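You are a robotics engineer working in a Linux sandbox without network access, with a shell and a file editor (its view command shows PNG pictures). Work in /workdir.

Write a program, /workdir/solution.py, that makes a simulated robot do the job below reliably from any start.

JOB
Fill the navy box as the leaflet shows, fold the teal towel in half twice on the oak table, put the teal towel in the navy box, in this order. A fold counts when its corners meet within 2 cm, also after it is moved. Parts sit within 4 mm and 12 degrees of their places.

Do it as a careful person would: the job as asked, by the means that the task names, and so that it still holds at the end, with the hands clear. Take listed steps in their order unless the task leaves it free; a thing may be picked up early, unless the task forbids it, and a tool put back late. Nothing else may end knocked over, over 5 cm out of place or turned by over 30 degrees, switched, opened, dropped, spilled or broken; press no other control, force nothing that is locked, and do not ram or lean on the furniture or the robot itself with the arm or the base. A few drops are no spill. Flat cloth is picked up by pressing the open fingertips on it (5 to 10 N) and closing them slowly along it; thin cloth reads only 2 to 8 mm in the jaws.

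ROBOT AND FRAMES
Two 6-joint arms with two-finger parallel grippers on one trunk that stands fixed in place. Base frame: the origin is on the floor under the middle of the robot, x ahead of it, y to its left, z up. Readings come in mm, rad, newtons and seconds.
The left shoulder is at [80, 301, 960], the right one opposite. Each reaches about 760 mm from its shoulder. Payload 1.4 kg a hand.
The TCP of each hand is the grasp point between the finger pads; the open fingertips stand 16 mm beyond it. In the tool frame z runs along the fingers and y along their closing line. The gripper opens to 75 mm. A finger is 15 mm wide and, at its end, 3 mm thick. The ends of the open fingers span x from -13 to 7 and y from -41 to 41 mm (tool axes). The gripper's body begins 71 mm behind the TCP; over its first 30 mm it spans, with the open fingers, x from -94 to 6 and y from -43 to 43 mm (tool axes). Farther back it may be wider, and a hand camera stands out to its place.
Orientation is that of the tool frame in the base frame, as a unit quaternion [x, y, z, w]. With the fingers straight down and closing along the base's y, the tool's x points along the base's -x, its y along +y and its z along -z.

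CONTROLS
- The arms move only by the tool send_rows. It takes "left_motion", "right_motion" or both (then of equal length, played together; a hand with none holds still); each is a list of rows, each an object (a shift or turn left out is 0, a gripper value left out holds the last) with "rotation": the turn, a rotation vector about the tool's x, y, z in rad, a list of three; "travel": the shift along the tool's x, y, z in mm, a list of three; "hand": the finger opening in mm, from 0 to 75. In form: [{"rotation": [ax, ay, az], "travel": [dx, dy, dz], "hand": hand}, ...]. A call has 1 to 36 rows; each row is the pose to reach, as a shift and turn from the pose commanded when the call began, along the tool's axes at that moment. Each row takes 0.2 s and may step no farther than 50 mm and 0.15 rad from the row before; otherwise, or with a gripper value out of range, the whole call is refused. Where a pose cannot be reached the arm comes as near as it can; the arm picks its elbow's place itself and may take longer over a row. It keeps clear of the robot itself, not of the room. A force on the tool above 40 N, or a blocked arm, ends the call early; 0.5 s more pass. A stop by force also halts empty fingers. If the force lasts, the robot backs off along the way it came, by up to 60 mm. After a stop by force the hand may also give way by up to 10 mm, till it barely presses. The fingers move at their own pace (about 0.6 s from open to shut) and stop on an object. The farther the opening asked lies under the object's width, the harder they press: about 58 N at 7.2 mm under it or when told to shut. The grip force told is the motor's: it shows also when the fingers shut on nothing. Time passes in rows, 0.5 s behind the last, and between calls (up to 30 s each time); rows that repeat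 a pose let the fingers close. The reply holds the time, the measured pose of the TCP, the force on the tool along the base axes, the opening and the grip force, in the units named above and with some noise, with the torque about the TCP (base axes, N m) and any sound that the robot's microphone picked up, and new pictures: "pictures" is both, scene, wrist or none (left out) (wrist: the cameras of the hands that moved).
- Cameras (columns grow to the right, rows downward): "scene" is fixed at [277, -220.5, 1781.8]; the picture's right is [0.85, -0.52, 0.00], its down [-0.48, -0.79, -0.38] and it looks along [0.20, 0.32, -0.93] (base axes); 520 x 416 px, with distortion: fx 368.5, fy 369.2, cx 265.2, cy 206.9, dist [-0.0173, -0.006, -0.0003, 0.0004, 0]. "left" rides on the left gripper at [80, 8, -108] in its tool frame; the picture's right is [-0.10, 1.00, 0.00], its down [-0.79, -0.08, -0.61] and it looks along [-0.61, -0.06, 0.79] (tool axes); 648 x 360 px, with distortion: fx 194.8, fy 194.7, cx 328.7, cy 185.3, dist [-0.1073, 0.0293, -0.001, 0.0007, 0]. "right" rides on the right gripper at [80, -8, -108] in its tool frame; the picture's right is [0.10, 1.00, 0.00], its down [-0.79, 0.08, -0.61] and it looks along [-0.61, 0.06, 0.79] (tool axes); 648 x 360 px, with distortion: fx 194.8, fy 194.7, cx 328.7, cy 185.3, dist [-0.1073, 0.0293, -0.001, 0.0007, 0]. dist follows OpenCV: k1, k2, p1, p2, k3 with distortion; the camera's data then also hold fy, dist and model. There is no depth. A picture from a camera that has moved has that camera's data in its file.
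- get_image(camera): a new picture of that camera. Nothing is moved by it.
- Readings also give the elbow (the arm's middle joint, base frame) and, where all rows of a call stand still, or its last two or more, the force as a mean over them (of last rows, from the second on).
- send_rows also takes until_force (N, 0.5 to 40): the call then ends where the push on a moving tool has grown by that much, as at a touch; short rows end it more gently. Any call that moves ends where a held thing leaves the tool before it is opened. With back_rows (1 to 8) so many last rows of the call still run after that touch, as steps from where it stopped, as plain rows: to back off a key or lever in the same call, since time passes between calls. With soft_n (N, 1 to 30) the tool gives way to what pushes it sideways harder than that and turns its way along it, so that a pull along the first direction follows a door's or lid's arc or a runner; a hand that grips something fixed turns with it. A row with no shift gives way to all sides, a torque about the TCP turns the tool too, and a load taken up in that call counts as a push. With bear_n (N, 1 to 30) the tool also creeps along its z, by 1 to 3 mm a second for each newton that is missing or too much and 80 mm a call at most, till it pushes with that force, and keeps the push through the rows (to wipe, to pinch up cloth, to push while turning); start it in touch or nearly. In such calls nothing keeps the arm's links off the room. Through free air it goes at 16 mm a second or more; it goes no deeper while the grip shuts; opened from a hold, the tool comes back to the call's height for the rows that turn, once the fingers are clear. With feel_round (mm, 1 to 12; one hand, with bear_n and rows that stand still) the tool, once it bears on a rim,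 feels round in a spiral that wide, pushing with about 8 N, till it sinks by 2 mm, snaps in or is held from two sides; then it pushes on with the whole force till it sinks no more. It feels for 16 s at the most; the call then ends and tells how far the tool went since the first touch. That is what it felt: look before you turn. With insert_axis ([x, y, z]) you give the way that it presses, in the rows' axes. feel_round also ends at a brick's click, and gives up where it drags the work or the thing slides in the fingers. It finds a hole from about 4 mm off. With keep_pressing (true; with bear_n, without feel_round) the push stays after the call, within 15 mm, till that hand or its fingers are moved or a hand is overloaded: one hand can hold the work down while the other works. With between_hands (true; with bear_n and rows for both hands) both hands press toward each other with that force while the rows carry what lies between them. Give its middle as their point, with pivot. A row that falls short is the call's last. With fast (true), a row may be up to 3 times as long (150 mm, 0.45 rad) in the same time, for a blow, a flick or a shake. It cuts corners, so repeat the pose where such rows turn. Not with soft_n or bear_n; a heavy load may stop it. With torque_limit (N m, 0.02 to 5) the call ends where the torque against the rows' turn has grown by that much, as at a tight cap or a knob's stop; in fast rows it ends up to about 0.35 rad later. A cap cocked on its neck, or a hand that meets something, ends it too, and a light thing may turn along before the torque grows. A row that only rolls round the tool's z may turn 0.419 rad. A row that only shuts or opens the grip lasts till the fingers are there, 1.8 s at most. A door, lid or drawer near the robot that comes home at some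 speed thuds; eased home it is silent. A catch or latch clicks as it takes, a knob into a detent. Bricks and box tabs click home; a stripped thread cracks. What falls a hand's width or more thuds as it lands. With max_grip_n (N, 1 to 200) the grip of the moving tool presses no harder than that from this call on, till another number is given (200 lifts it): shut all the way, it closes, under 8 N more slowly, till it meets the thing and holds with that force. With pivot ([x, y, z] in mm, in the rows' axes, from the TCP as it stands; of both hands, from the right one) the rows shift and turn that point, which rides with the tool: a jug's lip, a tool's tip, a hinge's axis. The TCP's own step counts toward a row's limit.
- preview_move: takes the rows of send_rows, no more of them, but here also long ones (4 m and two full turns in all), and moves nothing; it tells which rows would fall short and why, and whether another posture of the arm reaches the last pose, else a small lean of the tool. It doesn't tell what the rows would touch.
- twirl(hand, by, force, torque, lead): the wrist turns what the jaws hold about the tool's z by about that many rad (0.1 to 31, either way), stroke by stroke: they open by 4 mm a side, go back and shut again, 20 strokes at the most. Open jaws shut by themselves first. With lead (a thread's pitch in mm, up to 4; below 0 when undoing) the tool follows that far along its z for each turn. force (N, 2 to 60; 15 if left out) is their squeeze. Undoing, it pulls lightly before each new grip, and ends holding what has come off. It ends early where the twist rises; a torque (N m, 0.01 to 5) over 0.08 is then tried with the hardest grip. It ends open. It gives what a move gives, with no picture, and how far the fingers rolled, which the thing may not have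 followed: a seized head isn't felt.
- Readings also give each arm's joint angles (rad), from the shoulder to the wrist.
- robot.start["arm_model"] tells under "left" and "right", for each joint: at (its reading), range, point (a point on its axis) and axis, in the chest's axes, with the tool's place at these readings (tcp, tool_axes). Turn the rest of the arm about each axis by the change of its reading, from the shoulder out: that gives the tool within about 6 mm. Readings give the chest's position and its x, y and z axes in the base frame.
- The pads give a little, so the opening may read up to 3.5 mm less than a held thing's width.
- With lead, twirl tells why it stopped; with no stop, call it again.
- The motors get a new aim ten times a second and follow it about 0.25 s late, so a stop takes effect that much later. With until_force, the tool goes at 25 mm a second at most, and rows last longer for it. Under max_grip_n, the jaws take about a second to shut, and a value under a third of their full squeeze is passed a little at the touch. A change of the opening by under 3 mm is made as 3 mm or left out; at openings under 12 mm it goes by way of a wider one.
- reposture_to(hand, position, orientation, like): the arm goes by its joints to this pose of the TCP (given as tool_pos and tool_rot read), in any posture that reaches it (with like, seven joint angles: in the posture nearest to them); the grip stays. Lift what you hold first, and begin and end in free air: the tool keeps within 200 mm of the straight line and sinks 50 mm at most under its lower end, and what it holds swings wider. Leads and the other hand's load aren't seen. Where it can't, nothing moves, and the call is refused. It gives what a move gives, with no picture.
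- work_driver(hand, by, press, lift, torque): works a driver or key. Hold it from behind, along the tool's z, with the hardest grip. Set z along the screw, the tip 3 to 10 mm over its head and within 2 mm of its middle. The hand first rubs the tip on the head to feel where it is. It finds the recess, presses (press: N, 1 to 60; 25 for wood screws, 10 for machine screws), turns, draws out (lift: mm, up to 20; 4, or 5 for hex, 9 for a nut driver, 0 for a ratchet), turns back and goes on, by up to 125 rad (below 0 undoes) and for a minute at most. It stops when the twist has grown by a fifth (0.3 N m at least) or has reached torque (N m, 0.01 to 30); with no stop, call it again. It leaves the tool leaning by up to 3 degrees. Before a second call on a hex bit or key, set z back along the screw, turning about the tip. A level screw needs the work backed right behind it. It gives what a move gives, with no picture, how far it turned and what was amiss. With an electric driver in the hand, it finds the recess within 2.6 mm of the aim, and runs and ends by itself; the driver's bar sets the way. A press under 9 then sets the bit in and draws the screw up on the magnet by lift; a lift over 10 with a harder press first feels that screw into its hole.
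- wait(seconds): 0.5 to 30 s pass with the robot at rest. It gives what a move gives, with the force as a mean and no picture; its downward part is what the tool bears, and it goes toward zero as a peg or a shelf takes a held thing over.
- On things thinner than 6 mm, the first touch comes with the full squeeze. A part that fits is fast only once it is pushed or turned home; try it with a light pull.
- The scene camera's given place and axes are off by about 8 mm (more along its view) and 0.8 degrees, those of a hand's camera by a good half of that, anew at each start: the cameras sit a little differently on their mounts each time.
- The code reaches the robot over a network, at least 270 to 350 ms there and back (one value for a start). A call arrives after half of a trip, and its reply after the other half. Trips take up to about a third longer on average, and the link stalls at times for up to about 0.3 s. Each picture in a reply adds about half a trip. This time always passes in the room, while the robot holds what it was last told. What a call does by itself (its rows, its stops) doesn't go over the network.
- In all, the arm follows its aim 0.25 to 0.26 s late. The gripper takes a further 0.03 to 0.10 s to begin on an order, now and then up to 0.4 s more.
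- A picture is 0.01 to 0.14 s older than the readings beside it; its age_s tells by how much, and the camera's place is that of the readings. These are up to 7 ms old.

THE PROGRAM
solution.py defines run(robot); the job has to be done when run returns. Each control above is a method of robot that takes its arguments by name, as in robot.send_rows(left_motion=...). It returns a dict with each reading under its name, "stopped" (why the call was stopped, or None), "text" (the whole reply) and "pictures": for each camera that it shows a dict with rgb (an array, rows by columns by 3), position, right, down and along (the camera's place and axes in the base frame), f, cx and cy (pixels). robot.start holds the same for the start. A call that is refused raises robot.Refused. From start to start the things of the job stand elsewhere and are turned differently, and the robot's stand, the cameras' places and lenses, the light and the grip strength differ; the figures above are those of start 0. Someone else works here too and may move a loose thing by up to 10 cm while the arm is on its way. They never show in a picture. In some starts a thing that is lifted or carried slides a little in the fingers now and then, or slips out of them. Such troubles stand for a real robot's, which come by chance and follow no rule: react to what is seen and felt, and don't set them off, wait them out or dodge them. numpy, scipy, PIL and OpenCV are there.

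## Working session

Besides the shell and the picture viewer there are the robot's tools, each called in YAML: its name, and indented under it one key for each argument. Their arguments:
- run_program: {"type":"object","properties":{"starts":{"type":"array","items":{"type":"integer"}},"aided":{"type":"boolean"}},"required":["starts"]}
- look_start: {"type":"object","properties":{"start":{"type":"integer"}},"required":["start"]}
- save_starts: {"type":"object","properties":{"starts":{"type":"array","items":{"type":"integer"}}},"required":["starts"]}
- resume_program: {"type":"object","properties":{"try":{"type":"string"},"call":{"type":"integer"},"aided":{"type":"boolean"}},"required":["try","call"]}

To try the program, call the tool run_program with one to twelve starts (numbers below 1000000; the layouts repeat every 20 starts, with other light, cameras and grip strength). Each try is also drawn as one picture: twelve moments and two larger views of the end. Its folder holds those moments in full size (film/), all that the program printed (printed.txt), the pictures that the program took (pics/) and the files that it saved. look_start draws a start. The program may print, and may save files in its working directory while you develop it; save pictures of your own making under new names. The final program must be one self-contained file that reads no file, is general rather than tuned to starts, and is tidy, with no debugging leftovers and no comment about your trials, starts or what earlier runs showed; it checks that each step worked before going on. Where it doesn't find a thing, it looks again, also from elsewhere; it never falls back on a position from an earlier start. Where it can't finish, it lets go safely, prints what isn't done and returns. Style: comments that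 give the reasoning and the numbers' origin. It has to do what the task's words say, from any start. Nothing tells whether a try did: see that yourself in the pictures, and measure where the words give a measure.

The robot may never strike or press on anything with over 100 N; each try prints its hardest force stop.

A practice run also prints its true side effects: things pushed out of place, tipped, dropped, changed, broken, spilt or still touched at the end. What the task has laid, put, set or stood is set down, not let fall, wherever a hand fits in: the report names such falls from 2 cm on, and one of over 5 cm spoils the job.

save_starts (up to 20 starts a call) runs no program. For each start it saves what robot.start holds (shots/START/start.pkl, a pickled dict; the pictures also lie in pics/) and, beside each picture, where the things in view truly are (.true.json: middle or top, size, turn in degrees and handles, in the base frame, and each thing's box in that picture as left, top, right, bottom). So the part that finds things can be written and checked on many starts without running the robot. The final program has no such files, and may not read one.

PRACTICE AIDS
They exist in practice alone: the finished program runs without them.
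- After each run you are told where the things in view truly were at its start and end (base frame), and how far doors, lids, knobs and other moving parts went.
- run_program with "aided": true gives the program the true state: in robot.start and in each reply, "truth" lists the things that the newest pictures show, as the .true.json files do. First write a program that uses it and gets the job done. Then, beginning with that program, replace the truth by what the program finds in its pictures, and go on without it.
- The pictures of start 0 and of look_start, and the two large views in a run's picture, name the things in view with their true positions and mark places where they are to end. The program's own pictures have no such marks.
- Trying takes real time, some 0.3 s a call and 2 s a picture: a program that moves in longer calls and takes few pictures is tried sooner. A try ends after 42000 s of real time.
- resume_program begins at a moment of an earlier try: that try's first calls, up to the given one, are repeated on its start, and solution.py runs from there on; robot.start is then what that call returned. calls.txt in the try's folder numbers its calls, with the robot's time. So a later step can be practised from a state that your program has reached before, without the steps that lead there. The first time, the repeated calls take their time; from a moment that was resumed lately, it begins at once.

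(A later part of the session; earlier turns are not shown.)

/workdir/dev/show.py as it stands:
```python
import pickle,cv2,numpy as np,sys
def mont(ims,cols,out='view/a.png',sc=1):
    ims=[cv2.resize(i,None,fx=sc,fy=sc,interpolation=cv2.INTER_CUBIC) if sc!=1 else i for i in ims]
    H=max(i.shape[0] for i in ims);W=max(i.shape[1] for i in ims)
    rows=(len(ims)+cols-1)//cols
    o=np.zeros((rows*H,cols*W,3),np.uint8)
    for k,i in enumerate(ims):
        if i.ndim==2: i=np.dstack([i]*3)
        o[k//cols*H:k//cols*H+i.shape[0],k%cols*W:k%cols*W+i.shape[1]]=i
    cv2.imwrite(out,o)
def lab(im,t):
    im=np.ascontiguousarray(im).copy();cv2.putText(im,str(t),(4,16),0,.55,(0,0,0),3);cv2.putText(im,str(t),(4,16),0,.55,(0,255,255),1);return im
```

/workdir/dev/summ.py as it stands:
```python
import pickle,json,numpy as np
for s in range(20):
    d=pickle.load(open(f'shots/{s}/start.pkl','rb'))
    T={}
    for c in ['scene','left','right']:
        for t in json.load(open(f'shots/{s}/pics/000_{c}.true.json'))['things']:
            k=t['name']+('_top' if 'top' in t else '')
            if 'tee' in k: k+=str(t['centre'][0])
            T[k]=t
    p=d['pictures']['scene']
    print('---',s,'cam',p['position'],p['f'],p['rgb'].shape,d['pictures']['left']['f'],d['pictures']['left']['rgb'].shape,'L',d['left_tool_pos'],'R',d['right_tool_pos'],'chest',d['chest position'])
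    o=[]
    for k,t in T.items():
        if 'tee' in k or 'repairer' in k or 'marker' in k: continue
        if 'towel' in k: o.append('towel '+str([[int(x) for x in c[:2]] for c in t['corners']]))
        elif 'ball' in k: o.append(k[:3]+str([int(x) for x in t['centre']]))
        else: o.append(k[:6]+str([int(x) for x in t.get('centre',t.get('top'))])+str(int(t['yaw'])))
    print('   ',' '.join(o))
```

```bash
cd /workdir && cat src/25_things.py src/30_survey.py dev/lib.py dev/t_survey.py dev/base0.py
```

```text
# ---------------------------------------------------------------- the things of the job

# Sizes are the things' own, measured on them; where each one stands is always found anew.
TABLE_Z = 740.0
BALL_R = 21.35  # a golf ball is 42.7 mm across
CUP_R = 18.0    # the round seats for the balls, in the insert and in the block
BALL_SEATED = math.sqrt(BALL_R ** 2 - CUP_R ** 2)  # a seated ball's middle over the rim

# The box's frame: origin on the table under its middle, x from the insert to the empty bay.
BOX_SIZE = np.array([330.0, 250.0, 34.0])
INSERT_TOP = 26.0
INSERT_END = -37.0
BAY_MIDDLE = np.array([61.0, 0.0, 6.0])
BAY_SIZE = np.array([196.0, 238.0])
# The leaflet: white on the left, yellow in the middle, pink on the right. Its steps are the
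# balls, the tees, the pitch repairer (prongs down) and the ball marker.
BALL_CUPS = {"pink": np.array([-71.0, -75.0, INSERT_TOP]),
             "yellow": np.array([-71.0, 0.0, INSERT_TOP]),
             "white": np.array([-71.0, 75.0, INSERT_TOP])}
TEE_HOLES = [np.array([-130.0, y, INSERT_TOP]) for y in (103.0, 72.0, 41.0, 10.0)]
REPAIRER_SLOT = np.array([-130.0, -32.0, INSERT_TOP])
MARKER_SLOT = np.array([-130.0, -87.0, INSERT_TOP])
INSERT_OUTLINE = Outline.joined(
    [Outline.ring(cup, CUP_R, 20) for cup in BALL_CUPS.values()]
    + [Outline.ring(hole, 2.5, 8) for hole in TEE_HOLES]
    + [Outline.oblong(REPAIRER_SLOT, 4.5, 22.5, 4), Outline.oblong(MARKER_SLOT, 4.5, 40.5, 4),
       Outline.line((INSERT_END, -110, INSERT_TOP), (INSERT_END, 110, INSERT_TOP), 20, (-1, 0, 0))])

# The block's frame: origin on the table under its middle, x from the tees to the marker.
BLOCK_SIZE = np.array([250.0, 145.0, 22.0])
BLOCK_TOP = BLOCK_SIZE[2]
BLOCK_CUPS = [np.array([x, 37.0, BLOCK_TOP]) for x in (-82.0, 0.0, 82.0)]
STOCK_TEES = [np.array([x, -37.0, BLOCK_TOP]) for x in (-107.0, -71.5, -35.5, 0.0)]
STOCK_REPAIRER = np.array([48.0, -37.0, BLOCK_TOP])
STOCK_MARKER = np.array([98.0, -37.0, BLOCK_TOP])
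BLOCK_OUTLINE = Outline.joined([Outline.ring(cup, CUP_R, 28) for cup in BLOCK_CUPS])

# One fingertip's edge as the hand's camera sees it: tool axes, y from the finger's pad.
FINGER_EDGE = np.array([[-11.8, 0.1, 8.8], [-4.6, 0.1, 16.8], [5.1, 0.2, 16.2], [6.1, 1.6, 16.0],
                        [5.9, 2.8, 15.4], [6.1, 3.2, 12.2], [5.9, 5.9, -1.6]])
FINGERTIP = np.array([0.0, 0.0, 16.0])


def finger_outline(opening, sign):
    corners = (FINGER_EDGE + [0, opening / 2, 0]) * [1, sign, 1]
    outward = np.array([(0, -1, 0), (0, -1, 0), (1, -1, 0), (1, 1, 0), (0, 1, 0), (0, 1, 0)])
    return Outline.joined([Outline.line(*piece) for piece in zip(
        corners[:-1], corners[1:], (5, 3, 2, 2, 3, 5), outward * [1, sign, 1])])


# ---------------------------------------------------------------- self-calibration

class Landmark:
    """A thing with holes of known size, from which a camera can tell where it is."""

    def __init__(self, outline, contrast, pose, sigma):
        self.outline, self.contrast = outline, contrast
        self.guess = self.pose = pose
        self.sigma = np.array(sigma, float)


def grid(reach, step):
    """Level offsets on a square grid."""
    line = np.arange(-reach, reach + 1e-6, step)
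    return np.stack(np.meshgrid(line, line, [0.0], indexing="ij"), -1).reshape(-1, 3)


def best_shift(view, outline, contrast, reach, swing):
    """The level shift and turn (a pose) that lays an outline best on the picture's edges."""
    middle = outline.points.mean(0)
    shifts = grid(reach, 2.0)[:, None] + middle
    best = (-1.0, None)
    for angle in np.arange(-swing, swing + 1e-6, 0.035):
        turned = outline.placed(Pose(-about_z(angle) @ middle, about_z(angle)))
        inner, outer = (view.colours(view.project(turned.points + turned.outward * gap + shifts))
                        for gap in (-2.5, 2.5))
        step, fitting = contrast(inner, outer)
        scores = (np.minimum(step / (outer.max(-1) + 1), 0.4) * fitting).sum(1)
        if scores.max() > best[0]:
            best = (scores.max(), Pose(shifts[scores.argmax(), 0] - about_z(angle) @ middle,
                                       about_z(angle)))
    return best[1]


class Survey:
    """Least-squares estimate of how arms and cameras depart from their readings.

    The readings come from the motors, so the true hand is off by degrees. Each arm gets an
    offset for every joint, a sag with the weight on it, a shift and lean of its foot and a
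    turn of its camera. All sightings of the box and the block are solved together, which also
    brings the two arms and the scene camera into one frame."""

    ARM_SIGMA = np.r_[np.radians([1, 2, 2, 3, 3, 3]),  # joint offsets
                      np.radians([0.6, 0.6, 0.4]),     # sag of shoulder, elbow and wrist
                      np.radians([0.4, 0.4]), [20, 20, 20],  # the foot's lean and shift
                      np.radians([0.35, 0.35, 0.35])]  # the camera's turn on its mount
    SCENE_SIGMA = np.r_[np.radians([0.6, 0.6, 0.6]), 8, 8, 8]
    PLAY = np.r_[np.radians([0.25, 0.25, 0.25]), 0.8, 0.8, 0.8]  # what no model explains

    def __init__(self):
        self.errors = {"left": np.zeros(17), "right": np.zeros(17), "scene": np.zeros(6)}
        self.mount = {"left": np.zeros(3), "right": np.zeros(3)}
        self.sightings = []

    @staticmethod
    def _sag(q):
        """How much of their full load shoulder, elbow and wrist bear: the links' level reach."""
        fore = q[1] + q[2] - math.pi / 2 - FOREARM_BEND
        hand = math.sin(q[1] + q[2] + q[3])
        return np.array([(math.sin(q[1]) + 0.7 * math.cos(fore) + 0.2 * hand) / 1.9,
                         (math.cos(fore) + 0.3 * hand) / 1.3, hand])

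    def _joint_errors(self, side, q):
        errors = self.errors[side][:6].copy()
        errors[1:4] += self.errors[side][6:9] * self._sag(q)
        return errors

    def _foot(self, side):
        errors = self.errors[side]
        lean = turn([errors[9], errors[10], 0])
        return Pose(SHOULDER[side] - lean @ SHOULDER[side] + errors[11:14], lean)

    def tool(self, side, q):
        """Where the tool truly is when its joints read q."""
        return self._foot(side) @ forward(side, q + self._joint_errors(side, q))[0]

    def joints_for(self, side, pose):
        """What the joints must read for the tool to be truly at this pose."""
        q = inverse(side, self._foot(side).inv() @ pose)
        return q - self._joint_errors(side, q - self.errors[side][:6])

    def camera_on_tool(self, view):
        """A hand's camera in its tool's frame. It is turned about the fingertips, as their
        place in the picture is known from the fingers' own outline."""
        R = turn(self.errors[view.name][14:])
        told = (view.read.inv() @ view.told).shifted(self.mount[view.name])
        return Pose(FINGERTIP - R @ FINGERTIP, R) @ told

    def place(self, view):
        """Give a picture the camera pose that the estimate holds for it."""
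        if view.name == "scene":
            view.pose = view.told.nudged(self.errors["scene"])
        else:
            view.tool = self.tool(view.name, view.joints)
            view.pose = view.tool @ self.camera_on_tool(view)
        return view

    def _slopes(self, view):
        """How the camera turns and shifts with each error of its arm."""
        if view.name == "scene":
            return np.eye(6)
        side, eye = view.name, view.pose.p
        foot = self._foot(side)
        _, points, axes = forward(side, view.joints + self._joint_errors(side, view.joints))
        axes = np.vstack([axes @ foot.R.T, np.eye(3)[:2], view.tool.R.T])
        points = np.vstack([foot @ points, [foot @ SHOULDER[side]] * 2, [view.tool @ FINGERTIP] * 3])
        turns = np.c_[axes, np.cross(axes, eye - points)]
        return np.vstack([turns[:6], turns[1:4] * self._sag(view.joints)[:, None], turns[6:8],
                          np.eye(6)[3:], turns[8:]]).T

    def _solve(self):
        marks = list({id(mark): mark for _, mark, _, _ in self.sightings}.values())
        at = {"left": 0, "right": 17, "scene": 34}
        at.update({id(mark): 40 + 6 * k for k, mark in enumerate(marks)})
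        sigma = np.concatenate([self.ARM_SIGMA, self.ARM_SIGMA, self.SCENE_SIGMA]
                               + [mark.sigma for mark in marks])
        for _ in range(3):
            values = np.concatenate([self.errors[name] for name in ("left", "right", "scene")]
                                    + [mark.guess.twist_to(mark.pose) for mark in marks])
            normal, pull = np.diag(sigma ** -2), -values / sigma ** 2
            for view, mark, seen, information in self.sightings:
                self.place(view)
                eye = mark.pose @ seen
                own = self._slopes(view)
                slopes = np.zeros((6, len(sigma)))
                slopes[:, at[view.name]:at[view.name] + own.shape[1]] = own
                k = at[id(mark)]
                slopes[:, k:k + 6] = -np.eye(6)
                slopes[3:, k:k + 3] = np.cross(eye.p - mark.pose.p, np.eye(3)).T
                gap = view.pose.twist_to(eye)
                weight = information / (1 + gap @ information @ gap / 60)  # outliers fade
                normal += slopes.T @ weight @ slopes
                pull += slopes.T @ weight @ gap
            change = np.linalg.solve(normal, pull)
            for name, errors in self.errors.items():
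                errors += change[at[name]:at[name] + len(errors)]
            for mark in marks:
                mark.pose = mark.pose.nudged(change[at[id(mark)]:at[id(mark)] + 6])

    def sight(self, view, mark, reach=0.0, enough=40):
        """Find a landmark's edges in a picture, within `reach` of where it is thought to be,
        and learn from them. The picture's pose is then exact relative to that landmark."""
        self.place(view)
        outline = mark.outline.placed(mark.pose)
        start, reaches = view.pose, (3, 2, 1.5)
        if reach:
            start = best_shift(view, outline, mark.contrast, reach, 0.14).inv() @ view.pose
            reaches = (6, 4, 3, 2, 1.5)
        known = sum(seen.name == view.name for seen, *_ in self.sightings) >= 3
        sigma = [0.012] * 3 + [5] * 3 if known or view.name == "scene" else [0.05] * 3 + [15] * 3
        fit = fit_edges(view, lambda twist: outline.drawn(view, start.nudged(twist)), sigma,
                        mark.contrast, reaches)
        if fit.used.sum() < enough:
            return False
        # Neighbouring edge points share their errors, so they count for less than their number.
        sharp = fit.information / 4
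        loose = sharp + np.diag(self.PLAY ** -2)
        seen = mark.pose.inv() @ start.nudged(fit.values)
        self.sightings.append((view, mark, seen, sharp - sharp @ np.linalg.solve(loose, sharp)))
        self._solve()
        self.place(view)
        view.pose = view.pose.nudged(np.linalg.solve(loose, sharp @ view.pose.twist_to(mark.pose @ seen)))
        if view.name != "scene":
            view.tool = view.pose @ self.camera_on_tool(view).inv()
        return True

    def sight_fingers(self, views):
        """Find where a camera truly sits on its hand from the open fingertips in its pictures."""
        found = []
        for view in views:
            told = view.read.inv() @ view.told
            fingers = [finger_outline(view.opening, sign) for sign in (1, -1)]
            both, seen = Outline.joined(fingers), []
            for finger in fingers:
                pixels, normals = finger.drawn(view, told)
                moved = pixels + grid(13, 1.0)[:, None, :2]
                step, fitting = finger_edge(view.colours(moved - normals * 1.2),
                                            view.colours(moved + normals * 1.2))
                seen.append(moved[(np.sqrt(step) * fitting).sum(1).argmax()])
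            shift = least_squares(lambda by: (view.project(both.points, told.shifted(by))
                                              - np.vstack(seen)).ravel(), np.zeros(3)).x
            fit = fit_edges(view, lambda twist: both.drawn(view, told.nudged(twist)),
                            [0.007] * 3 + [8] * 3, finger_edge, (3, 2, 1.5), np.r_[0, 0, 0, shift])
            if fit.used.reshape(2, -1).sum(1).min() >= 13:
                tips = told.nudged(fit.values).inv() @ FINGERTIP
                found.append(FINGERTIP - told @ tips)
        if found:
            self.mount[views[0].name] = np.median(found, 0)
        return len(found)
import glob,pickle,sys,json
for _f in sorted(glob.glob('/workdir/src/*.py')): exec(compile(open(_f).read(),_f,'exec'))
from show import mont,lab
np.set_printoptions(precision=2,suppress=True,linewidth=170)
from lib import *
import time
def mk(r,h):
    v=View(h,r['pictures'][h])
    if h!='scene':
        v.read=Pose(r[h+'_tool_pos'],Rotation.from_quat(r[h+'_tool_rot']).as_matrix());v.joints=inverse(h,v.read);v.opening=r[h+'_gripper_width']
    return v
if __name__=='__main__':
  for run in sys.argv[1:]:
    L=pickle.load(open(f'runs/{run}/log.pkl','rb'))
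    T={t['name']:t for t in L[1][2]['truth'] if 'centre' in t};b=T['navy box']['centre'];k=T['wooden stock block']
    S=Survey()
    for h in('left','right'):
        vs=[mk(r,h) for t,c,r in L if h in r['pictures'] and r[h+'_gripper_width']>70]
        print(h,len(vs),S.sight_fingers(vs),S.mount[h])
    box=Landmark(INSERT_OUTLINE,hole_in_insert,Pose([b[0],b[1],740]),[1e-4,1e-4,1e-4,.01,.01,.01])
    blk=Landmark(BLOCK_OUTLINE,hole_in_block,Pose([*k['centre'][:2],740],about_z(np.radians(k['yaw']+90))),[1e-4,1e-4,.05,10,10,.01])
    v=mk(L[1][2],'scene');print('scene',S.sight(v,box,20),S.sight(v,blk,20),S.errors['scene'])
    for t,c,r in L:
        if t not in('R','L','LB'): continue
        h='right' if t=='R' else 'left';v=mk(r,h);pre=S.place(v).tool;t0=time.time()
        n=sum(s[0].name==h for s in S.sightings)
        ok=S.sight(v,blk if t=='L' else box,24 if n<3 else 8)
        post=S.tool(h,v.joints)
        f=lambda a:np.r_[np.degrees(a[:3]),a[3:]]
        if len(sys.argv)==2: print(t,ok,'innov',f(pre.twist_to(v.tool)),'res',f(post.twist_to(v.tool)),round(time.time()-t0,2))
    print(blk.pose.p,np.degrees(blk.pose.yaw),k['centre'],k['yaw']+90)
    for h in('left','right'): e=S.errors[h];print(h,np.degrees(e[:11]),e[11:14],np.degrees(e[14:]))
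import pickle, time
import numpy as np, cv2
from scipy.spatial.transform import Rotation as Rot
np.set_printoptions(precision=2,suppress=True,linewidth=170)
DOWN=np.diag([-1.,1,-1])
def rv(v): return Rot.from_rotvec(v).as_matrix()
def lg(R): return Rot.from_matrix(R).as_rotvec()
def Rz(d): return rv([0,0,np.radians(d)])
def Ry(d): return rv([0,np.radians(d),0])
def Rx(d): return rv([np.radians(d),0,0])
def ori(yaw=0,tilt=0,roll=0): return Rz(yaw)@Ry(-tilt)@Rz(roll)@DOWN
class X:
    def __init__(s,robot):
        s.r=robot; s.last=robot.start; s.log=[]
        s.cmd={h:list(s.pose(h)) for h in ('left','right')}
    def pose(s,h): return np.array(s.last[h+'_tool_pos']),Rot.from_quat(s.last[h+'_tool_rot']).as_matrix()
    def rec(s,tag,r):
        s.last=r; s.log.append((tag,{h:[a.copy() for a in s.cmd[h]] for h in s.cmd},r))
    def move(s,h,p=None,R=None,hand=None,step=40,hold=0,tag='',**kw):
        p0,R0=s.cmd[h]
        p=p0 if p is None else np.array(p,float); R=R0 if R is None else R
        d=R0.T@(p-p0); w=lg(R0.T@R)
        n=int(max(1,np.ceil(np.linalg.norm(d)/step),np.ceil(np.linalg.norm(w)/.13)))
        rows=[{'travel':list(d*k/n),'rotation':list(w*k/n)} for k in range(1,n+1)]
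        rows+= [dict(rows[-1]) for _ in range(hold)]
        if hand is not None:
            for r in rows: r['hand']=hand
        r=s.r.send_rows(**{h+'_motion':rows},**kw)
        s.cmd[h]=[p,R]; s.rec(tag,r)
        q,Q=s.pose(h)
        print(file=open('out.txt','a'),*(tag,h,'t',r['clock'],'cmd',p,'err',q-p,np.degrees(lg(Q@R.T)),'F',r[h+'_ft_force'],'w',r[h+'_gripper_width'],r['stopped']))
        return r
    def save(s): pickle.dump(s.log,open('log.pkl','wb'))
```

View /workdir/start0/pics/000_scene.png

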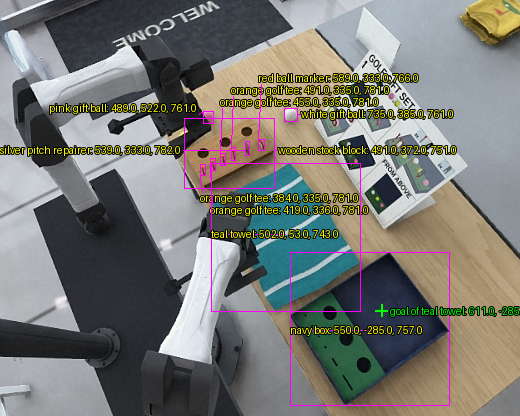

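```bash
cd /workdir && python3 dev/summ.py; cat dev/show.py; ls runs/* shots/0 shots/0/pics; cat shots/0/pics/*scene.true.json | head -c 3500; cat solution.py
```

```text
--- 0 cam [ 277.  -220.5 1781.8] 368.5 (416, 520, 3) 194.8 (360, 648, 3) L [321.5, 312.5, 1020.8] R [271.3, -15.2, 960.1] chest [0.2, -0.0, 959.8]
    whi[735, 385, 761] yel[394, 487, 761] pin[489, 522, 761] towel [[357, -129], [635, -141], [638, 240], [360, 252]] oak ta[690, 50, 740]-90 navy b[611, -285, 746]-90 wooden[491, 372, 751]-91 navy b[550, -285, 757]-90
--- 1 cam [ 209.9 -186.8 1794.6] 424.5 (416, 520, 3) 194.8 (360, 648, 3) L [183.6, 524.8, 992.9] R [272.9, -15.1, 959.8] chest [-0.0, 0.1, 960.1]
    whi[305, 432, 761] yel[629, 479, 761] pin[480, 465, 773] towel [[383, -45], [662, -53], [658, 328], [379, 335]] oak ta[640, 100, 740]-90 navy b[561, -235, 746]-90 navy b[500, -235, 757]-90 wooden[475, 432, 751]-90
--- 2 cam [ -11.1  -59.1 2179.8] 552.8 (416, 520, 3) 194.8 (360, 648, 3) L [187.2, 526.5, 960.8] R [272.6, -9.1, 980.9] chest [0.1, -0.1, 960.0]
    whi[267, 434, 761] yel[591, 507, 761] pin[339, 548, 761] towel [[508, -109], [523, 271], [245, 292], [230, -88]] oak ta[540, 50, 740]-90 navy b[461, -285, 746]-90 navy b[400, -285, 757]-90 wooden[458, 356, 751]-92
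--- 3 cam [ 258.7 -137.7 1833.4] 412.9 (416, 520, 3) 194.8 (360, 648, 3) L [208.1, 513.7, 990.8] R [271.4, -19.1, 960.6] chest [0.2, -0.0, 959.8]
    whi[634, 341, 761] yel[635, 433, 761] pin[538, 486, 761] towel [[342, -109], [620, -105], [601, 275], [322, 271]] oak ta[640, 50, 740]-90 navy b[561, -285, 746]-90 wooden[457, 370, 751]-92 navy b[500, -285, 757]-90
--- 4 cam [   7.8 -284.4 2085.7] 552.8 (416, 520, 3) 194.8 (360, 648, 3) L [162.5, 541.5, 960.3] R [269.7, 36.2, 959.9] chest [-0.1, 0.1, 960.1]
    whi[363, 558, 761] yel[232, 397, 761] pin[465, 548, 761] towel [[231, -76], [510, -69], [485, 311], [207, 303]] oak ta[540, 100, 740]-90 navy b[461, -235, 746]-90 wooden[407, 414, 751]-98 navy b[400, -235, 757]-90 leafle[702, 101, 873]-86
--- 5 cam [ 362.6 -742.7 1504.9] 394.4 (416, 520, 3) 194.8 (360, 648, 3) L [226.0, 499.1, 1020.0] R [268.6, -42.3, 961.0] chest [-0.1, -0.1, 959.9]
    whi[637, 289, 761] yel[678, 412, 761] pin[405, 460, 761] towel [[385, -174], [663, -184], [662, 197], [384, 207]] oak ta[640, 0, 740]-90 navy b[561, -335, 746]-90 wooden[475, 332, 751]-90 navy b[500, -335, 757]-90
--- 6 cam [ 293.2 -264.4 1808.8] 350.3 (416, 520, 3) 194.8 (360, 648, 3) L [223.6, 505.9, 1001.1] R [267.8, -52.1, 1007.8] chest [0.1, -0.1, 959.8]
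    whi[732, 383, 761] yel[488, 523, 761] pin[414, 453, 761] towel [[637, -194], [659, 185], [382, 212], [360, -168]] oak ta[640, 0, 740]-90 navy b[561, -335, 746]-90 wooden[475, 332, 751]-90 navy b[500, -335, 757]-90
--- 7 cam [  40.5 -415.5 1869.8] 388.4 (416, 520, 3) 194.8 (360, 648, 3) L [314.1, 351.7, 958.8] R [276.8, -280.6, 1015.9] chest [-0.0, -0.1, 960.0]
    whi[679, 74, 761] yel[656, -32, 761] pin[439, 84, 761] towel [[559, -538], [580, -158], [302, -132], [282, -512]] oak ta[590, -350, 740]-90 navy b[511, -685, 746]-90 wooden[384, -30, 751]-88
--- 8 cam [ 151.4 -100.2 1833.7] 468.4 (416, 520, 3) 194.8 (360, 648, 3) L [352.4, 354.7, 959.9] R [271.1, -42.0, 961.0] chest [0.0, -0.1, 960.0]
    whi[649, 503, 761] yel[612, 366, 761] pin[415, 590, 761] towel [[372, -101], [651, -96], [630, 284], [352, 279]] oak ta[590, 50, 740]-90 navy b[511, -285, 746]-90 wooden[421, 379, 751]-90 navy b[450, -285, 757]-90
--- 9 cam [  97.8  319.1 1852.8] 371.0 (416, 520, 3) 194.8 (360, 648, 3) L [283.3, 275.8, 1015.5] R [271.4, 16.9, 960.2] chest [-0.0, 0.1, 960.0]
    whi[271, 455, 761] yel[720, 427, 761] pin[629, 578, 761] towel [[277, -64], [555, -53], [526, 326], [248, 315]] oak ta[590, 100, 740]-90 navy b[511, -235, 746]-90 wooden[429, 411, 751]-88 navy b[450, -235, 757]-90
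--- 10 cam [ 309.5  667.9 1629.2] 399.1 (416, 520, 3) 194.8 (360, 648, 3) L [227.5, 497.7, 1012.7] R [317.0, -102.8, 960.5] chest [0.0, -0.1, 960.1]
    whi[520, 450, 761] yel[711, 340, 761] pin[628, 258, 761] towel [[686, -160], [698, 220], [421, 240], [409, -141]] oak ta[640, 0, 740]-90 navy b[561, -335, 746]-90 navy b[500, -335, 757]-90 wooden[458, 324, 751]-92
--- 11 cam [-150.2 1451.1 1730. ] 552.8 (416, 520, 3) 194.8 (360, 648, 3) L [331.2, 349.2, 960.0] R [270.6, -22.6, 960.5] chest [-0.1, 0.2, 960.0]
    whi[678, 444, 761] yel[605, 315, 761] pin[340, 525, 761] towel [[307, -129], [585, -140], [586, 240], [308, 251]] oak ta[590, 50, 740]-90 navy b[511, -285, 746]-90 wooden[425, 382, 751]-90 navy b[450, -285, 757]-90
--- 12 cam [  97.4  229.5 1842.4] 425.8 (416, 520, 3) 194.8 (360, 648, 3) L [170.9, 535.4, 1006.6] R [270.2, 38.8, 959.7] chest [0.1, -0.1, 959.8]
    whi[381, 582, 761] yel[665, 368, 761] pin[597, 580, 761] towel [[327, -85], [605, -95], [604, 286], [326, 296]] oak ta[590, 100, 740]-90 navy b[511, -235, 746]-90 wooden[418, 413, 751]-95 navy b[450, -235, 757]-90
--- 13 cam [ 148.4  224.  2183.3] 552.8 (416, 520, 3) 194.8 (360, 648, 3) L [206.6, 515.2, 987.6] R [269.5, -35.5, 960.9] chest [0.1, -0.0, 960.1]
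    whi[630, 428, 761] yel[341, 489, 761] pin[379, 405, 773] towel [[435, -123], [713, -110], [682, 269], [404, 256]] oak ta[640, 50, 740]-90 navy b[561, -285, 746]-90 navy b[500, -285, 757]-90 wooden[452, 369, 751]-93
--- 14 cam [ 169.7   70.3 1833.8] 402.6 (416, 520, 3) 194.8 (360, 648, 3) L [210.7, 515.5, 993.6] R [269.2, -45.8, 1001.1] chest [0.1, 0.1, 959.8]
    whi[672, 378, 761] yel[424, 549, 761] pin[599, 331, 761] towel [[368, -114], [647, -118], [638, 263], [360, 267]] oak ta[590, 50, 740]-90 navy b[511, -285, 746]-90 wooden[425, 382, 751]-90 navy b[450, -285, 757]-90
--- 15 cam [-455.8 -778.9 2124.2] 552.8 (416, 520, 3) 194.8 (360, 648, 3) L [168.9, 536.1, 1019.6] R [271.9, 23.4, 960.1] chest [0.0, 0.1, 959.9]
    whi[537, 347, 761] yel[559, 453, 761] pin[316, 575, 761] towel [[290, -42], [568, -50], [565, 331], [287, 339]] oak ta[540, 100, 740]-90 navy b[461, -235, 746]-90 navy b[400, -235, 757]-90 wooden[375, 432, 751]-90 leafle[690, 87, 873]-89
--- 16 cam [ -43.4  275.6 2110.1] 552.8 (416, 520, 3) 194.8 (360, 648, 3) L [201.3, 520.9, 959.5] R [272.6, -19.7, 960.1] chest [0.1, -0.1, 960.3]
    whi[693, 350, 761] yel[616, 491, 761] pin[372, 510, 761] towel [[331, -129], [609, -137], [606, 244], [328, 252]] oak ta[590, 50, 740]-90 navy b[511, -285, 746]-90 wooden[425, 382, 751]-90 navy b[450, -285, 757]-90
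--- 17 cam [ 254.4   43.7 1831.5] 389.7 (416, 520, 3) 194.8 (360, 648, 3) L [211.7, 513.1, 962.4] R [268.2, -51.1, 959.9] chest [0.2, -0.1, 960.0]
    whi[365, 292, 761] yel[588, 487, 761] pin[456, 528, 761] towel [[706, -129], [714, 251], [437, 267], [429, -113]] oak ta[690, 50, 740]-90 navy b[611, -285, 746]-90 navy b[550, -285, 757]-90 wooden[545, 360, 751]-85
--- 18 cam [ 140.2 -154.2 2189.6] 552.8 (416, 520, 3) 194.8 (360, 648, 3) L [217.8, 510.5, 1012.2] R [266.5, -60.7, 960.4] chest [-0.1, 0.0, 960.0]
    whi[493, 465, 761] yel[663, 346, 761] pin[360, 454, 761] towel [[348, -178], [626, -153], [578, 224], [301, 200]] oak ta[640, 0, 740]-90 navy b[561, -335, 746]-90 navy b[500, -335, 757]-90 wooden[475, 332, 751]-90
--- 19 cam [  69.4  -55.8 1817.9] 440.5 (416, 520, 3) 194.8 (360, 648, 3) L [175.9, 534.0, 985.1] R [272.1, 1.6, 960.3] chest [-0.0, 0.0, 960.0]
    whi[636, 490, 761] yel[420, 573, 761] pin[538, 363, 761] towel [[253, -49], [531, -48], [516, 332], [238, 331]] oak ta[540, 100, 740]-90 navy b[461, -235, 746]-90 wooden[334, 425, 751]-87 navy b[400, -235, 757]-90
import pickle,cv2,numpy as np,sys
def mont(ims,cols,out='view/a.png',sc=1):
    ims=[cv2.resize(i,None,fx=sc,fy=sc,interpolation=cv2.INTER_CUBIC) if sc!=1 else i for i in ims]
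    H=max(i.shape[0] for i in ims);W=max(i.shape[1] for i in ims)
    rows=(len(ims)+cols-1)//cols
    o=np.zeros((rows*H,cols*W,3),np.uint8)
    for k,i in enumerate(ims):
        if i.ndim==2: i=np.dstack([i]*3)
        o[k//cols*H:k//cols*H+i.shape[0],k%cols*W:k%cols*W+i.shape[1]]=i
    cv2.imwrite(out,o)
def lab(im,t):
    im=np.ascontiguousarray(im).copy();cv2.putText(im,str(t),(4,16),0,.55,(0,0,0),3);cv2.putText(im,str(t),(4,16),0,.55,(0,255,255),1);return im
runs/002_start0:
calls.txt
film
film.png
log.pkl
pics
printed.txt
solution.py

runs/003_start12:
calls.txt
film
film.png
log.pkl
pics
printed.txt
solution.py

runs/003_start3:
calls.txt
film
film.png
log.pkl
pics
printed.txt
solution.py

runs/003_start8:
calls.txt
film
film.png
log.pkl
pics
printed.txt
solution.py

runs/004_start12:
calls.txt
film
film.png
log.pkl
out.txt
pics
printed.txt
solution.py

shots/0:
pics
start.pkl

shots/0/pics:
000_left.json
000_left.png
000_left.true.json
000_right.json
000_right.png
000_right.true.json
000_scene.json
000_scene.png
000_scene.true.json
{"time_s": 0.0, "things": [{"name": "white gift ball", "centre": [735.0, 385.0, 761.0], "size": [43.0, 43.0, 43.0], "yaw": 12.0, "tilt": 0, "foot_top_z": [740.0, 783.0], "box": [284, 108, 297, 121]}, {"name": "yellow gift ball", "centre": [394.0, 487.0, 761.0], "size": [43.0, 43.0, 43.0], "yaw": -163.0, "tilt": 0, "foot_top_z": [740.0, 783.0]}, {"name": "pink gift ball", "centre": [489.0, 522.0, 761.0], "size": [43.0, 43.0, 43.0], "yaw": -95.0, "tilt": 0, "foot_top_z": [740.0, 783.0], "box": [203, 111, 213, 123]}, {"name": "orange golf tee", "centre": [384.0, 335.0, 781.0], "size": [12.0, 12.0, 70.0], "yaw": -91.0, "tilt": 2, "foot_top_z": [746.0, 816.0], "box": [200, 164, 205, 175]}, {"name": "orange golf tee", "centre": [419.0, 336.0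, 781.0], "size": [12.0, 12.0, 70.0], "yaw": -91.0, "tilt": 2, "foot_top_z": [746.0, 816.0], "box": [210, 158, 215, 170]}, {"name": "orange golf tee", "centre": [455.0, 335.0, 781.0], "size": [12.0, 12.0, 70.0], "yaw": -91.0, "tilt": 2, "foot_top_z": [746.0, 816.0], "box": [220, 153, 225, 165]}, {"name": "orange golf tee", "centre": [491.0, 335.0, 781.0], "size": [12.0, 12.0, 70.0], "yaw": -91.0, "tilt": 2, "foot_top_z": [746.0, 816.0], "box": [231, 147, 235, 160]}, {"name": "silver pitch repairer", "centre": [539.0, 333.0, 782.0], "size": [22.0, 4.0, 72.0], "yaw": -91.0, "tilt": 2, "foot_top_z": [746.0, 818.0], "box": [245, 141, 249, 155]}, {"name": "red ball marker", "centre": [589.0, 333.0, 766.0], "size": [40.0, 40.0, 4.0], "yaw": -91.0, "tilt": 92, "foot_top_z": [746.0, 786.0], "box": [258, 139, 264, 150]}, {"name": "teal towel", "centre": [502.0, 53.0, 743.0], "corners": [[357.0, -129.0, 743.0], [635.0, -141.0, 743.0], [638.0, 240.0, 745.0], [360.0, 252.0, 743.0]], "top_z": 746.0, "own_corners": [[360.0, 252.0, 743.0], [357.0, -129.0, 743.0], [635.0, -141.0, 743.0], [638.0, 240.0, 745.0]], "lies_open": 1.0, "box": [211, 163, 360, 311]}, {"name": "oak table", "top": [690.0, 50.0, 740.0], "size": [1280.0, 680.0], "yaw": -90.0}, {"name": "navy box", "top": [611.0, -285.0, 746.0], "size": [238.0, 196.0], "yaw": -90.0}, {"name": "wooden stock block", "centre": [491.0, 372.0, 751.0], "size": [145.0, 250.0, 22.0], "yaw": -91.0, "tilt": 0, "foot_top_z": [740.0, 762.0], "box": [184, 118, 274, 188]}, {"name": "navy box", "centre": [550.0, -285.0, 757.0], "size": [250.0, 330.0, 34.0], "yaw": -90.0, "tilt": 0, "foot_top_z": [740.0, 774.0], "box": [290, 252, 449, 405]}]}import pickle, time
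import numpy as np, cv2
from scipy.spatial.transform import Rotation as Rot
np.set_printoptions(precision=2,suppress=True,linewidth=170)
DOWN=np.diag([-1.,1,-1])
def rv(v): return Rot.from_rotvec(v).as_matrix()
def lg(R): return Rot.from_matrix(R).as_rotvec()
def Rz(d): return rv([0,0,np.radians(d)])
def Ry(d): return rv([0,np.radians(d),0])
def Rx(d): return rv([np.radians(d),0,0])
def ori(yaw=0,tilt=0,roll=0): return Rz(yaw)@Ry(-tilt)@Rz(roll)@DOWN
class X:
    def __init__(s,robot):
        s.r=robot; s.last=robot.start; s.log=[]
        s.cmd={h:list(s.pose(h)) for h in ('left','right')}
    def pose(s,h): return np.array(s.last[h+'_tool_pos']),Rot.from_quat(s.last[h+'_tool_rot']).as_matrix()
    def rec(s,tag,r):
        s.last=r; s.log.append((tag,{h:[a.copy() for a in s.cmd[h]] for h in s.cmd},r))
    def move(s,h,p=None,R=None,hand=None,step=40,hold=0,tag='',**kw):
        p0,R0=s.cmd[h]
        p=p0 if p is None else np.array(p,float); R=R0 if R is None else R
        d=R0.T@(p-p0); w=lg(R0.T@R)
        n=int(max(1,np.ceil(np.linalg.norm(d)/step),np.ceil(np.linalg.norm(w)/.13)))
        rows=[{'travel':list(d*k/n),'rotation':list(w*k/n)} for k in range(1,n+1)]
        rows+= [dict(rows[-1]) for _ in range(hold)]
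        if hand is not None:
            for r in rows: r['hand']=hand
        r=s.r.send_rows(**{h+'_motion':rows},**kw)
        s.cmd[h]=[p,R]; s.rec(tag,r)
        q,Q=s.pose(h)
        print(file=open('out.txt','a'),*(tag,h,'t',r['clock'],'cmd',p,'err',q-p,np.degrees(lg(Q@R.T)),'F',r[h+'_ft_force'],'w',r[h+'_gripper_width'],r['stopped']))
        return r
    def save(s): pickle.dump(s.log,open('log.pkl','wb'))
def tw(r):
    for t in r['truth']:
        if 'towel' in t['name']: return np.array(t['own_corners']),t
def run(robot):
    x=X(robot)
    x.move('right',[300,-300,950],ori(),tag='r0',hand=75)
    x.move('left',[300,300,950],ori(),tag='l0',pictures='scene')
    x.move('right',[330,-20,900],ori(90,0,0),tag='r1',hand=20)
    x.move('left',[330,130,900],ori(-90,20,0),tag='l1',hand=75,pictures='wrist')
    x.move('right',[330,-20,900],ori(0,0,0),tag='r1',hand=20)
    x.move('left',[330,80,880],ori(-90,50,0),tag='l2',hand=75,pictures='wrist',hold=2)
    x.move('left',[330,50,870],ori(-90,65,0),tag='l3',hand=75,pictures='both',hold=2)
    x.move('left',[300,300,950],ori(),tag='l0')
    x.move('right',[300,-300,950],ori(),tag='r0',hand=75,pictures='scene')
    C,t=tw(x.last)
    p=C[0]+[25,-45,0]
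    t0=time.time()
    x.move('left',[p[0],p[1],785],ori(),tag='above',hand=50,hold=2,pictures='wrist')
    r=x.move('left',[p[0],p[1],740],tag='down',step=5,until_force=4,pictures='wrist');print(r['text'][:400])
    r=x.move('left',tag='bear',hold=5,bear_n=7,pictures='wrist');print(r['text'][:400])
    r=robot.send_rows(left_motion=[{'hand':float(w)} for w in list(np.linspace(50,0,14))+[0,0,0]],bear_n=7,pictures='wrist');x.rec('shut',r);print(r['text'][:400])
    x.cmd['left'][0]=x.pose('left')[0]
    x.move('left',x.cmd['left'][0]+[0,0,30],tag='lift',step=10,pictures='both')
    x.move('left',x.cmd['left'][0]+[60,-60,70],tag='lift',step=20,pictures='both')
    print(tw(x.last),time.time()-t0)
    x.save()
```

```bash
cd /workdir && cat runs/004_start12/out.txt; python3 - <<'E'
import pickle
L=pickle.load(open('runs/004_start12/log.pkl','rb'))
for t,c,r in L:
    if t in('l1','l2','down','bear','shut'):
        x=r['text'];print('==',t,r['clock'],x[:x.find('left_tool_pos')][:500].replace('\n',' | '))
print([k for k in L[-1][2]])
print(L[-3][2]['text'])
E
```

```text
r0 right t 2.5 cmd [ 300. -300.  950.] err [ 0.6 -0.5  0.2] [-0.8   0.    0.23] F [-0.8, 0.3, 0.2] w 74.9 None
l0 left t 4.7 cmd [300. 300. 950.] err [-2.2  1.4  1.1] [-0.11  0.    0.11] F [-1.5, -0.4, -0.6] w 74.9 None
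r1 right t 8.2 cmd [330. -20. 900.] err [-0.1 -1.3  1.6] [ 0.    0.   -0.65] F [-1.8, -2.1, -0.5] w 19.8 None
l1 left t 11.4 cmd [330. 130. 900.] err [-4.3 28.6  9.2] [ 2.83  2.25 15.12] F [-1.6, 1.1, -0.6] w 74.9 None
r1 right t 12.6 cmd [330. -20. 900.] err [ 0.  -0.8  1.6] [ 0.13 -0.13 89.35] F [-1.3, -0.7, 0.4] w 19.8 None
l2 left t 14.8 cmd [330.  80. 880.] err [ 6.9 29.8  6.4] [ 2.85  2.38 14.13] F [-0.1, 0.1, -0.2] w 74.9 None
l3 left t 16.8 cmd [330.  50. 870.] err [15.3 31.2  7.4] [ 2.82  1.68 14.44] F [-1.2, -0.3, 0.0] w 74.9 None
l0 left t 20.9 cmd [300. 300. 950.] err [-44.4  10.6  17.6] [ 2.07  2.41 13.66] F [-0.5, 0.1, -0.8] w 74.9 None
r0 right t 22.5 cmd [ 300. -300.  950.] err [133.2 267.1 -27.3] [-0.13 -0.51 89.51] F [-2.0, -0.5, 0.1] w 74.5 None
above left t 24.9 cmd [351. 251. 785.] err [-40.3  33.3  15.4] [ 2.41  2.07 14.25] F [-0.6, 0.3, 0.3] w 50.2 None
down left t 27.6 cmd [351. 251. 740.] err [-41.   34.3  16.3] [ 2.41  2.07 14.36] F [-0.2, 0.3, 2.6] w 50.2 None
bear left t 29.8 cmd [351. 251. 740.] err [-40.7  34.7  15.2] [ 2.3   1.95 14.25] F [-1.6, 0.4, 8.1] w 49.8 None
lift left t 40.7 cmd [312.2 281.4 784.3] err [ -5.3   2.5 -11.5] [ 1.72  2.87 14.13] F [-0.5, -0.8, -1.1] w 0.0 stopped in row 3 (left hand): the held thing left the tool; the commanded pose is now the measured one
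lift left t 43.0 cmd [372.2 221.4 854.3] err [ 10.8  18.3 -15.5] [ 1.84  2.64 14.02] F [-2.2, 0.6, 0.7] w 0.0 None
== l1 11.4 clock: 11.4 | 
== l2 14.8 clock: 14.8 | 
== down 27.6 clock: 27.6 | 
== bear 29.8 clock: 29.8 | 
== shut 39.1 clock: 39.1 | 
['stopped', 'text', 'clock', 'left_tool_pos', 'left_tool_rot', 'left_ft_force', 'left_ft_torque', 'left_gripper_width', 'left_finger_force', 'left_joint angles', 'left_elbow', 'right_tool_pos', 'right_tool_rot', 'right_ft_force', 'right_ft_torque', 'right_gripper_width', 'right_finger_force', 'right_joint angles', 'right_elbow', "left joints allow a turn about the tool's z of", 'chest position', 'chest axes', 'truth', 'pictures']
clock: 39.1
left_tool_pos: [312.2, 281.4, 754.3]
left_tool_rot: [-0.123, 0.992, 0.007, -0.018]
left_ft_force: [0.1, -1.3, 8.0]
left_mean force: [0.49, -0.7, 8.3]
left_ft_torque: [0.02, -0.02, -0.01]
left_gripper_width: 0.0
left_finger_force: 2.9
left_joint angles: [0.031, 0.506, 0.0, 2.208, 0.466, 1.58, 0.279]
left_elbow: [208.1, 295.0, 1191.1]
right_tool_pos: [434.0, -32.7, 919.5]
right_tool_rot: [-0.704, 0.71, 0.0, 0.004]
right_ft_force: [-0.4, 0.1, 0.3]
right_mean force: [0.42, 0.42, 0.33]
right_ft_torque: [-0.07, 0.0, 0.02]
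right_gripper_width: 74.5
right_finger_force: 0.1
right_joint angles: [0.695, 0.972, 0.0, 0.634, 1.527, 1.571, -0.867]
right_elbow: [243.1, -148.2, 1109.0]
left joints allow a turn about the tool's z of: [2.443, -1.745]
chest position: [0.0, -0.2, 959.8]
chest axes: [[1.0, 0.0, 0.0001], [0.0, 1.0, 0.0001], [-0.0001, -0.0001, 1.0]]
```

```bash
cd /workdir && python3 - <<'E'
import pickle
L=pickle.load(open('runs/004_start12/log.pkl','rb'))
for t,c,r in L:
    x=r['text'].split('\n')
    print('==',t,r['stopped'],[l for l in x if not l.startswith(('left_','right_','chest','clock'))])
print(L[-1][2]['pictures']['left'].keys())
E
cat runs/004_start12/calls.txt | cut -c1-200 | head -20
```

```text
== r0 None ["right joints allow a turn about the tool's z of: [2.094, -2.094]"]
== l0 None ["left joints allow a turn about the tool's z of: [2.094, -2.094]"]
== r1 None ["right joints allow a turn about the tool's z of: [2.793, -1.396]"]
== l1 None ['left hand out of reach, approached as far as the arm can: row 12 (row 12: the arm would meet the other arm; short by 15.0 mm and 0.14 rad)', "left joints allow a turn about the tool's z of: [0.0, -3.142]"]
== r1 None ['right hand out of reach, approached as far as the arm can: row 1 (row 1: the arm would meet the other arm; short by 0.0 mm and 0.105 rad)', "right joints allow a turn about the tool's z of: [0.0, -1.396]"]
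== l2 None ["left joints allow a turn about the tool's z of: [1.222, -2.967]"]
== l3 None ["left joints allow a turn about the tool's z of: [1.396, -2.793]"]
== l0 None ["left joints allow a turn about the tool's z of: [2.443, -1.92]"]
== r0 None ['right hand out of reach, approached as far as the arm can: row 4 (row 4: joint 4 at its end (1 is at the shoulder); short by 36.0 mm and 0.0 rad)', "right joints allow a turn about the tool's z of: [0.0, -1.047]"]
== above None ["left joints allow a turn about the tool's z of: [2.443, -1.745]"]
== down None ["left joints allow a turn about the tool's z of: [2.443, -1.745]"]
== bear None ["left joints allow a turn about the tool's z of: [2.443, -1.745]"]
== shut None ["left joints allow a turn about the tool's z of: [2.443, -1.745]"]
== lift stopped in row 3 (left hand): the held thing left the tool; the commanded pose is now the measured one ["left joints allow a turn about the tool's z of: [2.443, -1.745]", 'stopped in row 3 (left hand): the held thing left the tool; the commanded pose is now the measured one']
== lift None ["left joints allow a turn about the tool's z of: [2.618, -1.571]"]
dict_keys(['position', 'right', 'down', 'along', 'f', 'cx', 'cy', 'fy', 'dist', 'model', 'age_s', 'rgb'])
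1 2.5 s send_rows
2 4.7 s send_rows
3 8.2 s send_rows
4 11.4 s send_rows
5 12.6 s send_rows
6 14.8 s send_rows
7 16.8 s send_rows
8 20.9 s send_rows
9 22.5 s send_rows
10 24.9 s send_rows
11 27.6 s send_rows
12 29.8 s send_rows
13 39.1 s send_rows
14 40.7 s send_rows
15 43.0 s send_rows
```

```bash
cd /workdir && ls runs/004_start12/pics | head -30; cat runs/004_start12/pics/*left.json | head -c 700; df -h /workdir | tail -1; cat runs/003_start3/solution.py | sed -n 34,80p; python3 - <<'E'
import pickle,numpy as np
L=pickle.load(open('runs/004_start12/log.pkl','rb'))
p=L[-1][2]['pictures']['left'];print({k:v for k,v in p.items() if k!='rgb'})
s=pickle.load(open('shots/0/start.pkl','rb'));print(list(s))
E
```

```text
000_left.json
000_left.png
000_right.json
000_right.png
000_scene.json
000_scene.png
002_scene.json
002_scene.png
004_left.json
004_left.png
007_left.json
007_left.png
008_left.json
008_left.png
008_scene.json
008_scene.png
010_scene.json
010_scene.png
011_left.json
011_left.png
012_left.json
012_left.png
014_left.json
014_left.png
015_left.json
015_left.png
017_left.json
017_left.png
017_scene.json
017_scene.png
{"position": [92.0, 541.8, 1113.9], "right": [0.0983, 0.9951, 0.0133], "down": [0.7854, -0.0857, 0.6131], "along": [0.6111, -0.0498, -0.7899], "f": 194.8, "cx": 328.7, "cy": 185.3, "fy": 194.7, "dist": [-0.1073, 0.0293, -0.001, 0.0007, 0], "model": "radial", "age_s": 0.083}{"position": [308.1, 264.5, 988.6], "right": [0.9856, 0.1689, -0.003], "down": [0.0998, -0.5678, 0.8171], "along": [0.1363, -0.8056, -0.5765], "f": 194.8, "cx": 328.7, "cy": 185.3, "fy": 194.7, "dist": [-0.1073, 0.0293, -0.001, 0.0007, 0], "model": "radial", "age_s": 0.074}{"position": [313.2, 240.2, 902.2], "right": [0.9832, 0.1782, 0.0393], "down": [-0.0218, -0.0995, 0.9948], "along":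 [0.1812, -0.9789, -0.094], "f": 194./dev/vda        252G  1.6G   80G   2% /
def run(robot):
    x=X(robot)
    T={t['name']:t for t in robot.start['truth'] if 'centre' in t}
    x.move('right',[300,-300,950],ori(),tag='r0',hand=75)
    x.move('left',[300,300,950],ori(),tag='l0',pictures='scene')
    T.update({t['name']:t for t in x.last['truth'] if 'centre' in t})
    b=np.array(T['navy box']['centre']);k=np.array(T['wooden stock block']['centre'])
    x.log.append(('start',None,robot.start))
    rng=np.random.default_rng(1)
    # right arm over the box
    for d,o in [((-80,0,140),(0,0,0)),((-80,0,70),(0,0,0)),((-100,90,90),(0,0,0)),((-100,-90,90),(0,0,0)),((-100,-90,90),(0,0,-45)),((-110,-40,90),(0,0,-90)),
        ((-110,30,120),(-90,20,0)),((-110,0,90),(0,0,0)),((-110,30,90),(0,0,45)),((-110,30,90),(0,0,90)),((-110,30,120),(90,25,0)),((-60,0,110),(0,25,0)),((0,0,140),(0,40,0)),((-200,0,140),(0,-10,0)),((-200,200,200),(30,0,0)),((-140,330,200),(60,20,0))]:
        x.move('right',b+d,ori(*o),tag='R',hold=2,pictures='wrist',hand=float(rng.choice([0,75,40])))
    x.move('right',[300,-400,950],ori(),tag='r0')
    for d,o in [((-60,0,160),(0,0,0)),((-60,0,110),(0,0,0)),((-60,70,110),(0,0,-45)),((-20,-20,110),(0,0,-90)),((-20,-30,130),(-90,25,0)),((-40,-50,110),(0,0,0)),((0,30,110),(0,0,90)),((0,30,130),(90,25,0)),((30,0,130),(0,25,0)),((110,0,150),(0,45,0)),((-150,0,150),(0,0,0)),((-130,-200,200),(-30,0,0))]:
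        x.move('left',k+d,ori(*o),tag='L',hold=2,pictures='wrist',hand=float(rng.choice([0,75,40])))
    for d,o in [((-160,300,190),(-45,20,0)),((-130,200,150),(-55,40,0)),((-130,110,120),(-55,50,0))]:
        x.move('left',b+d,ori(*o),tag='LB',hold=2,pictures='wrist',hand=75)
    x.save()
{'position': array([309.9, 225.7, 949.4]), 'right': array([-0.1456,  0.9888,  0.0318]), 'down': array([0.8099, 0.1007, 0.5778]), 'along': array([ 0.5681,  0.1099, -0.8155]), 'f': 194.8, 'cx': 328.7, 'cy': 185.3, 'fy': 194.7, 'dist': array([-0.1073,  0.0293, -0.001 ,  0.0007,  0.    ]), 'model': 'radial', 'age_s': 0.065}
['stopped', 'text', 'clock', 'left_tool_pos', 'left_tool_rot', 'left_ft_force', 'left_ft_torque', 'left_gripper_width', 'left_finger_force', 'left_joint angles', 'left_elbow', 'right_tool_pos', 'right_tool_rot', 'right_ft_force', 'right_ft_torque', 'right_gripper_width', 'right_finger_force', 'right_joint angles', 'right_elbow', 'chest position', 'chest axes', 'pictures', 'arm_model']
```

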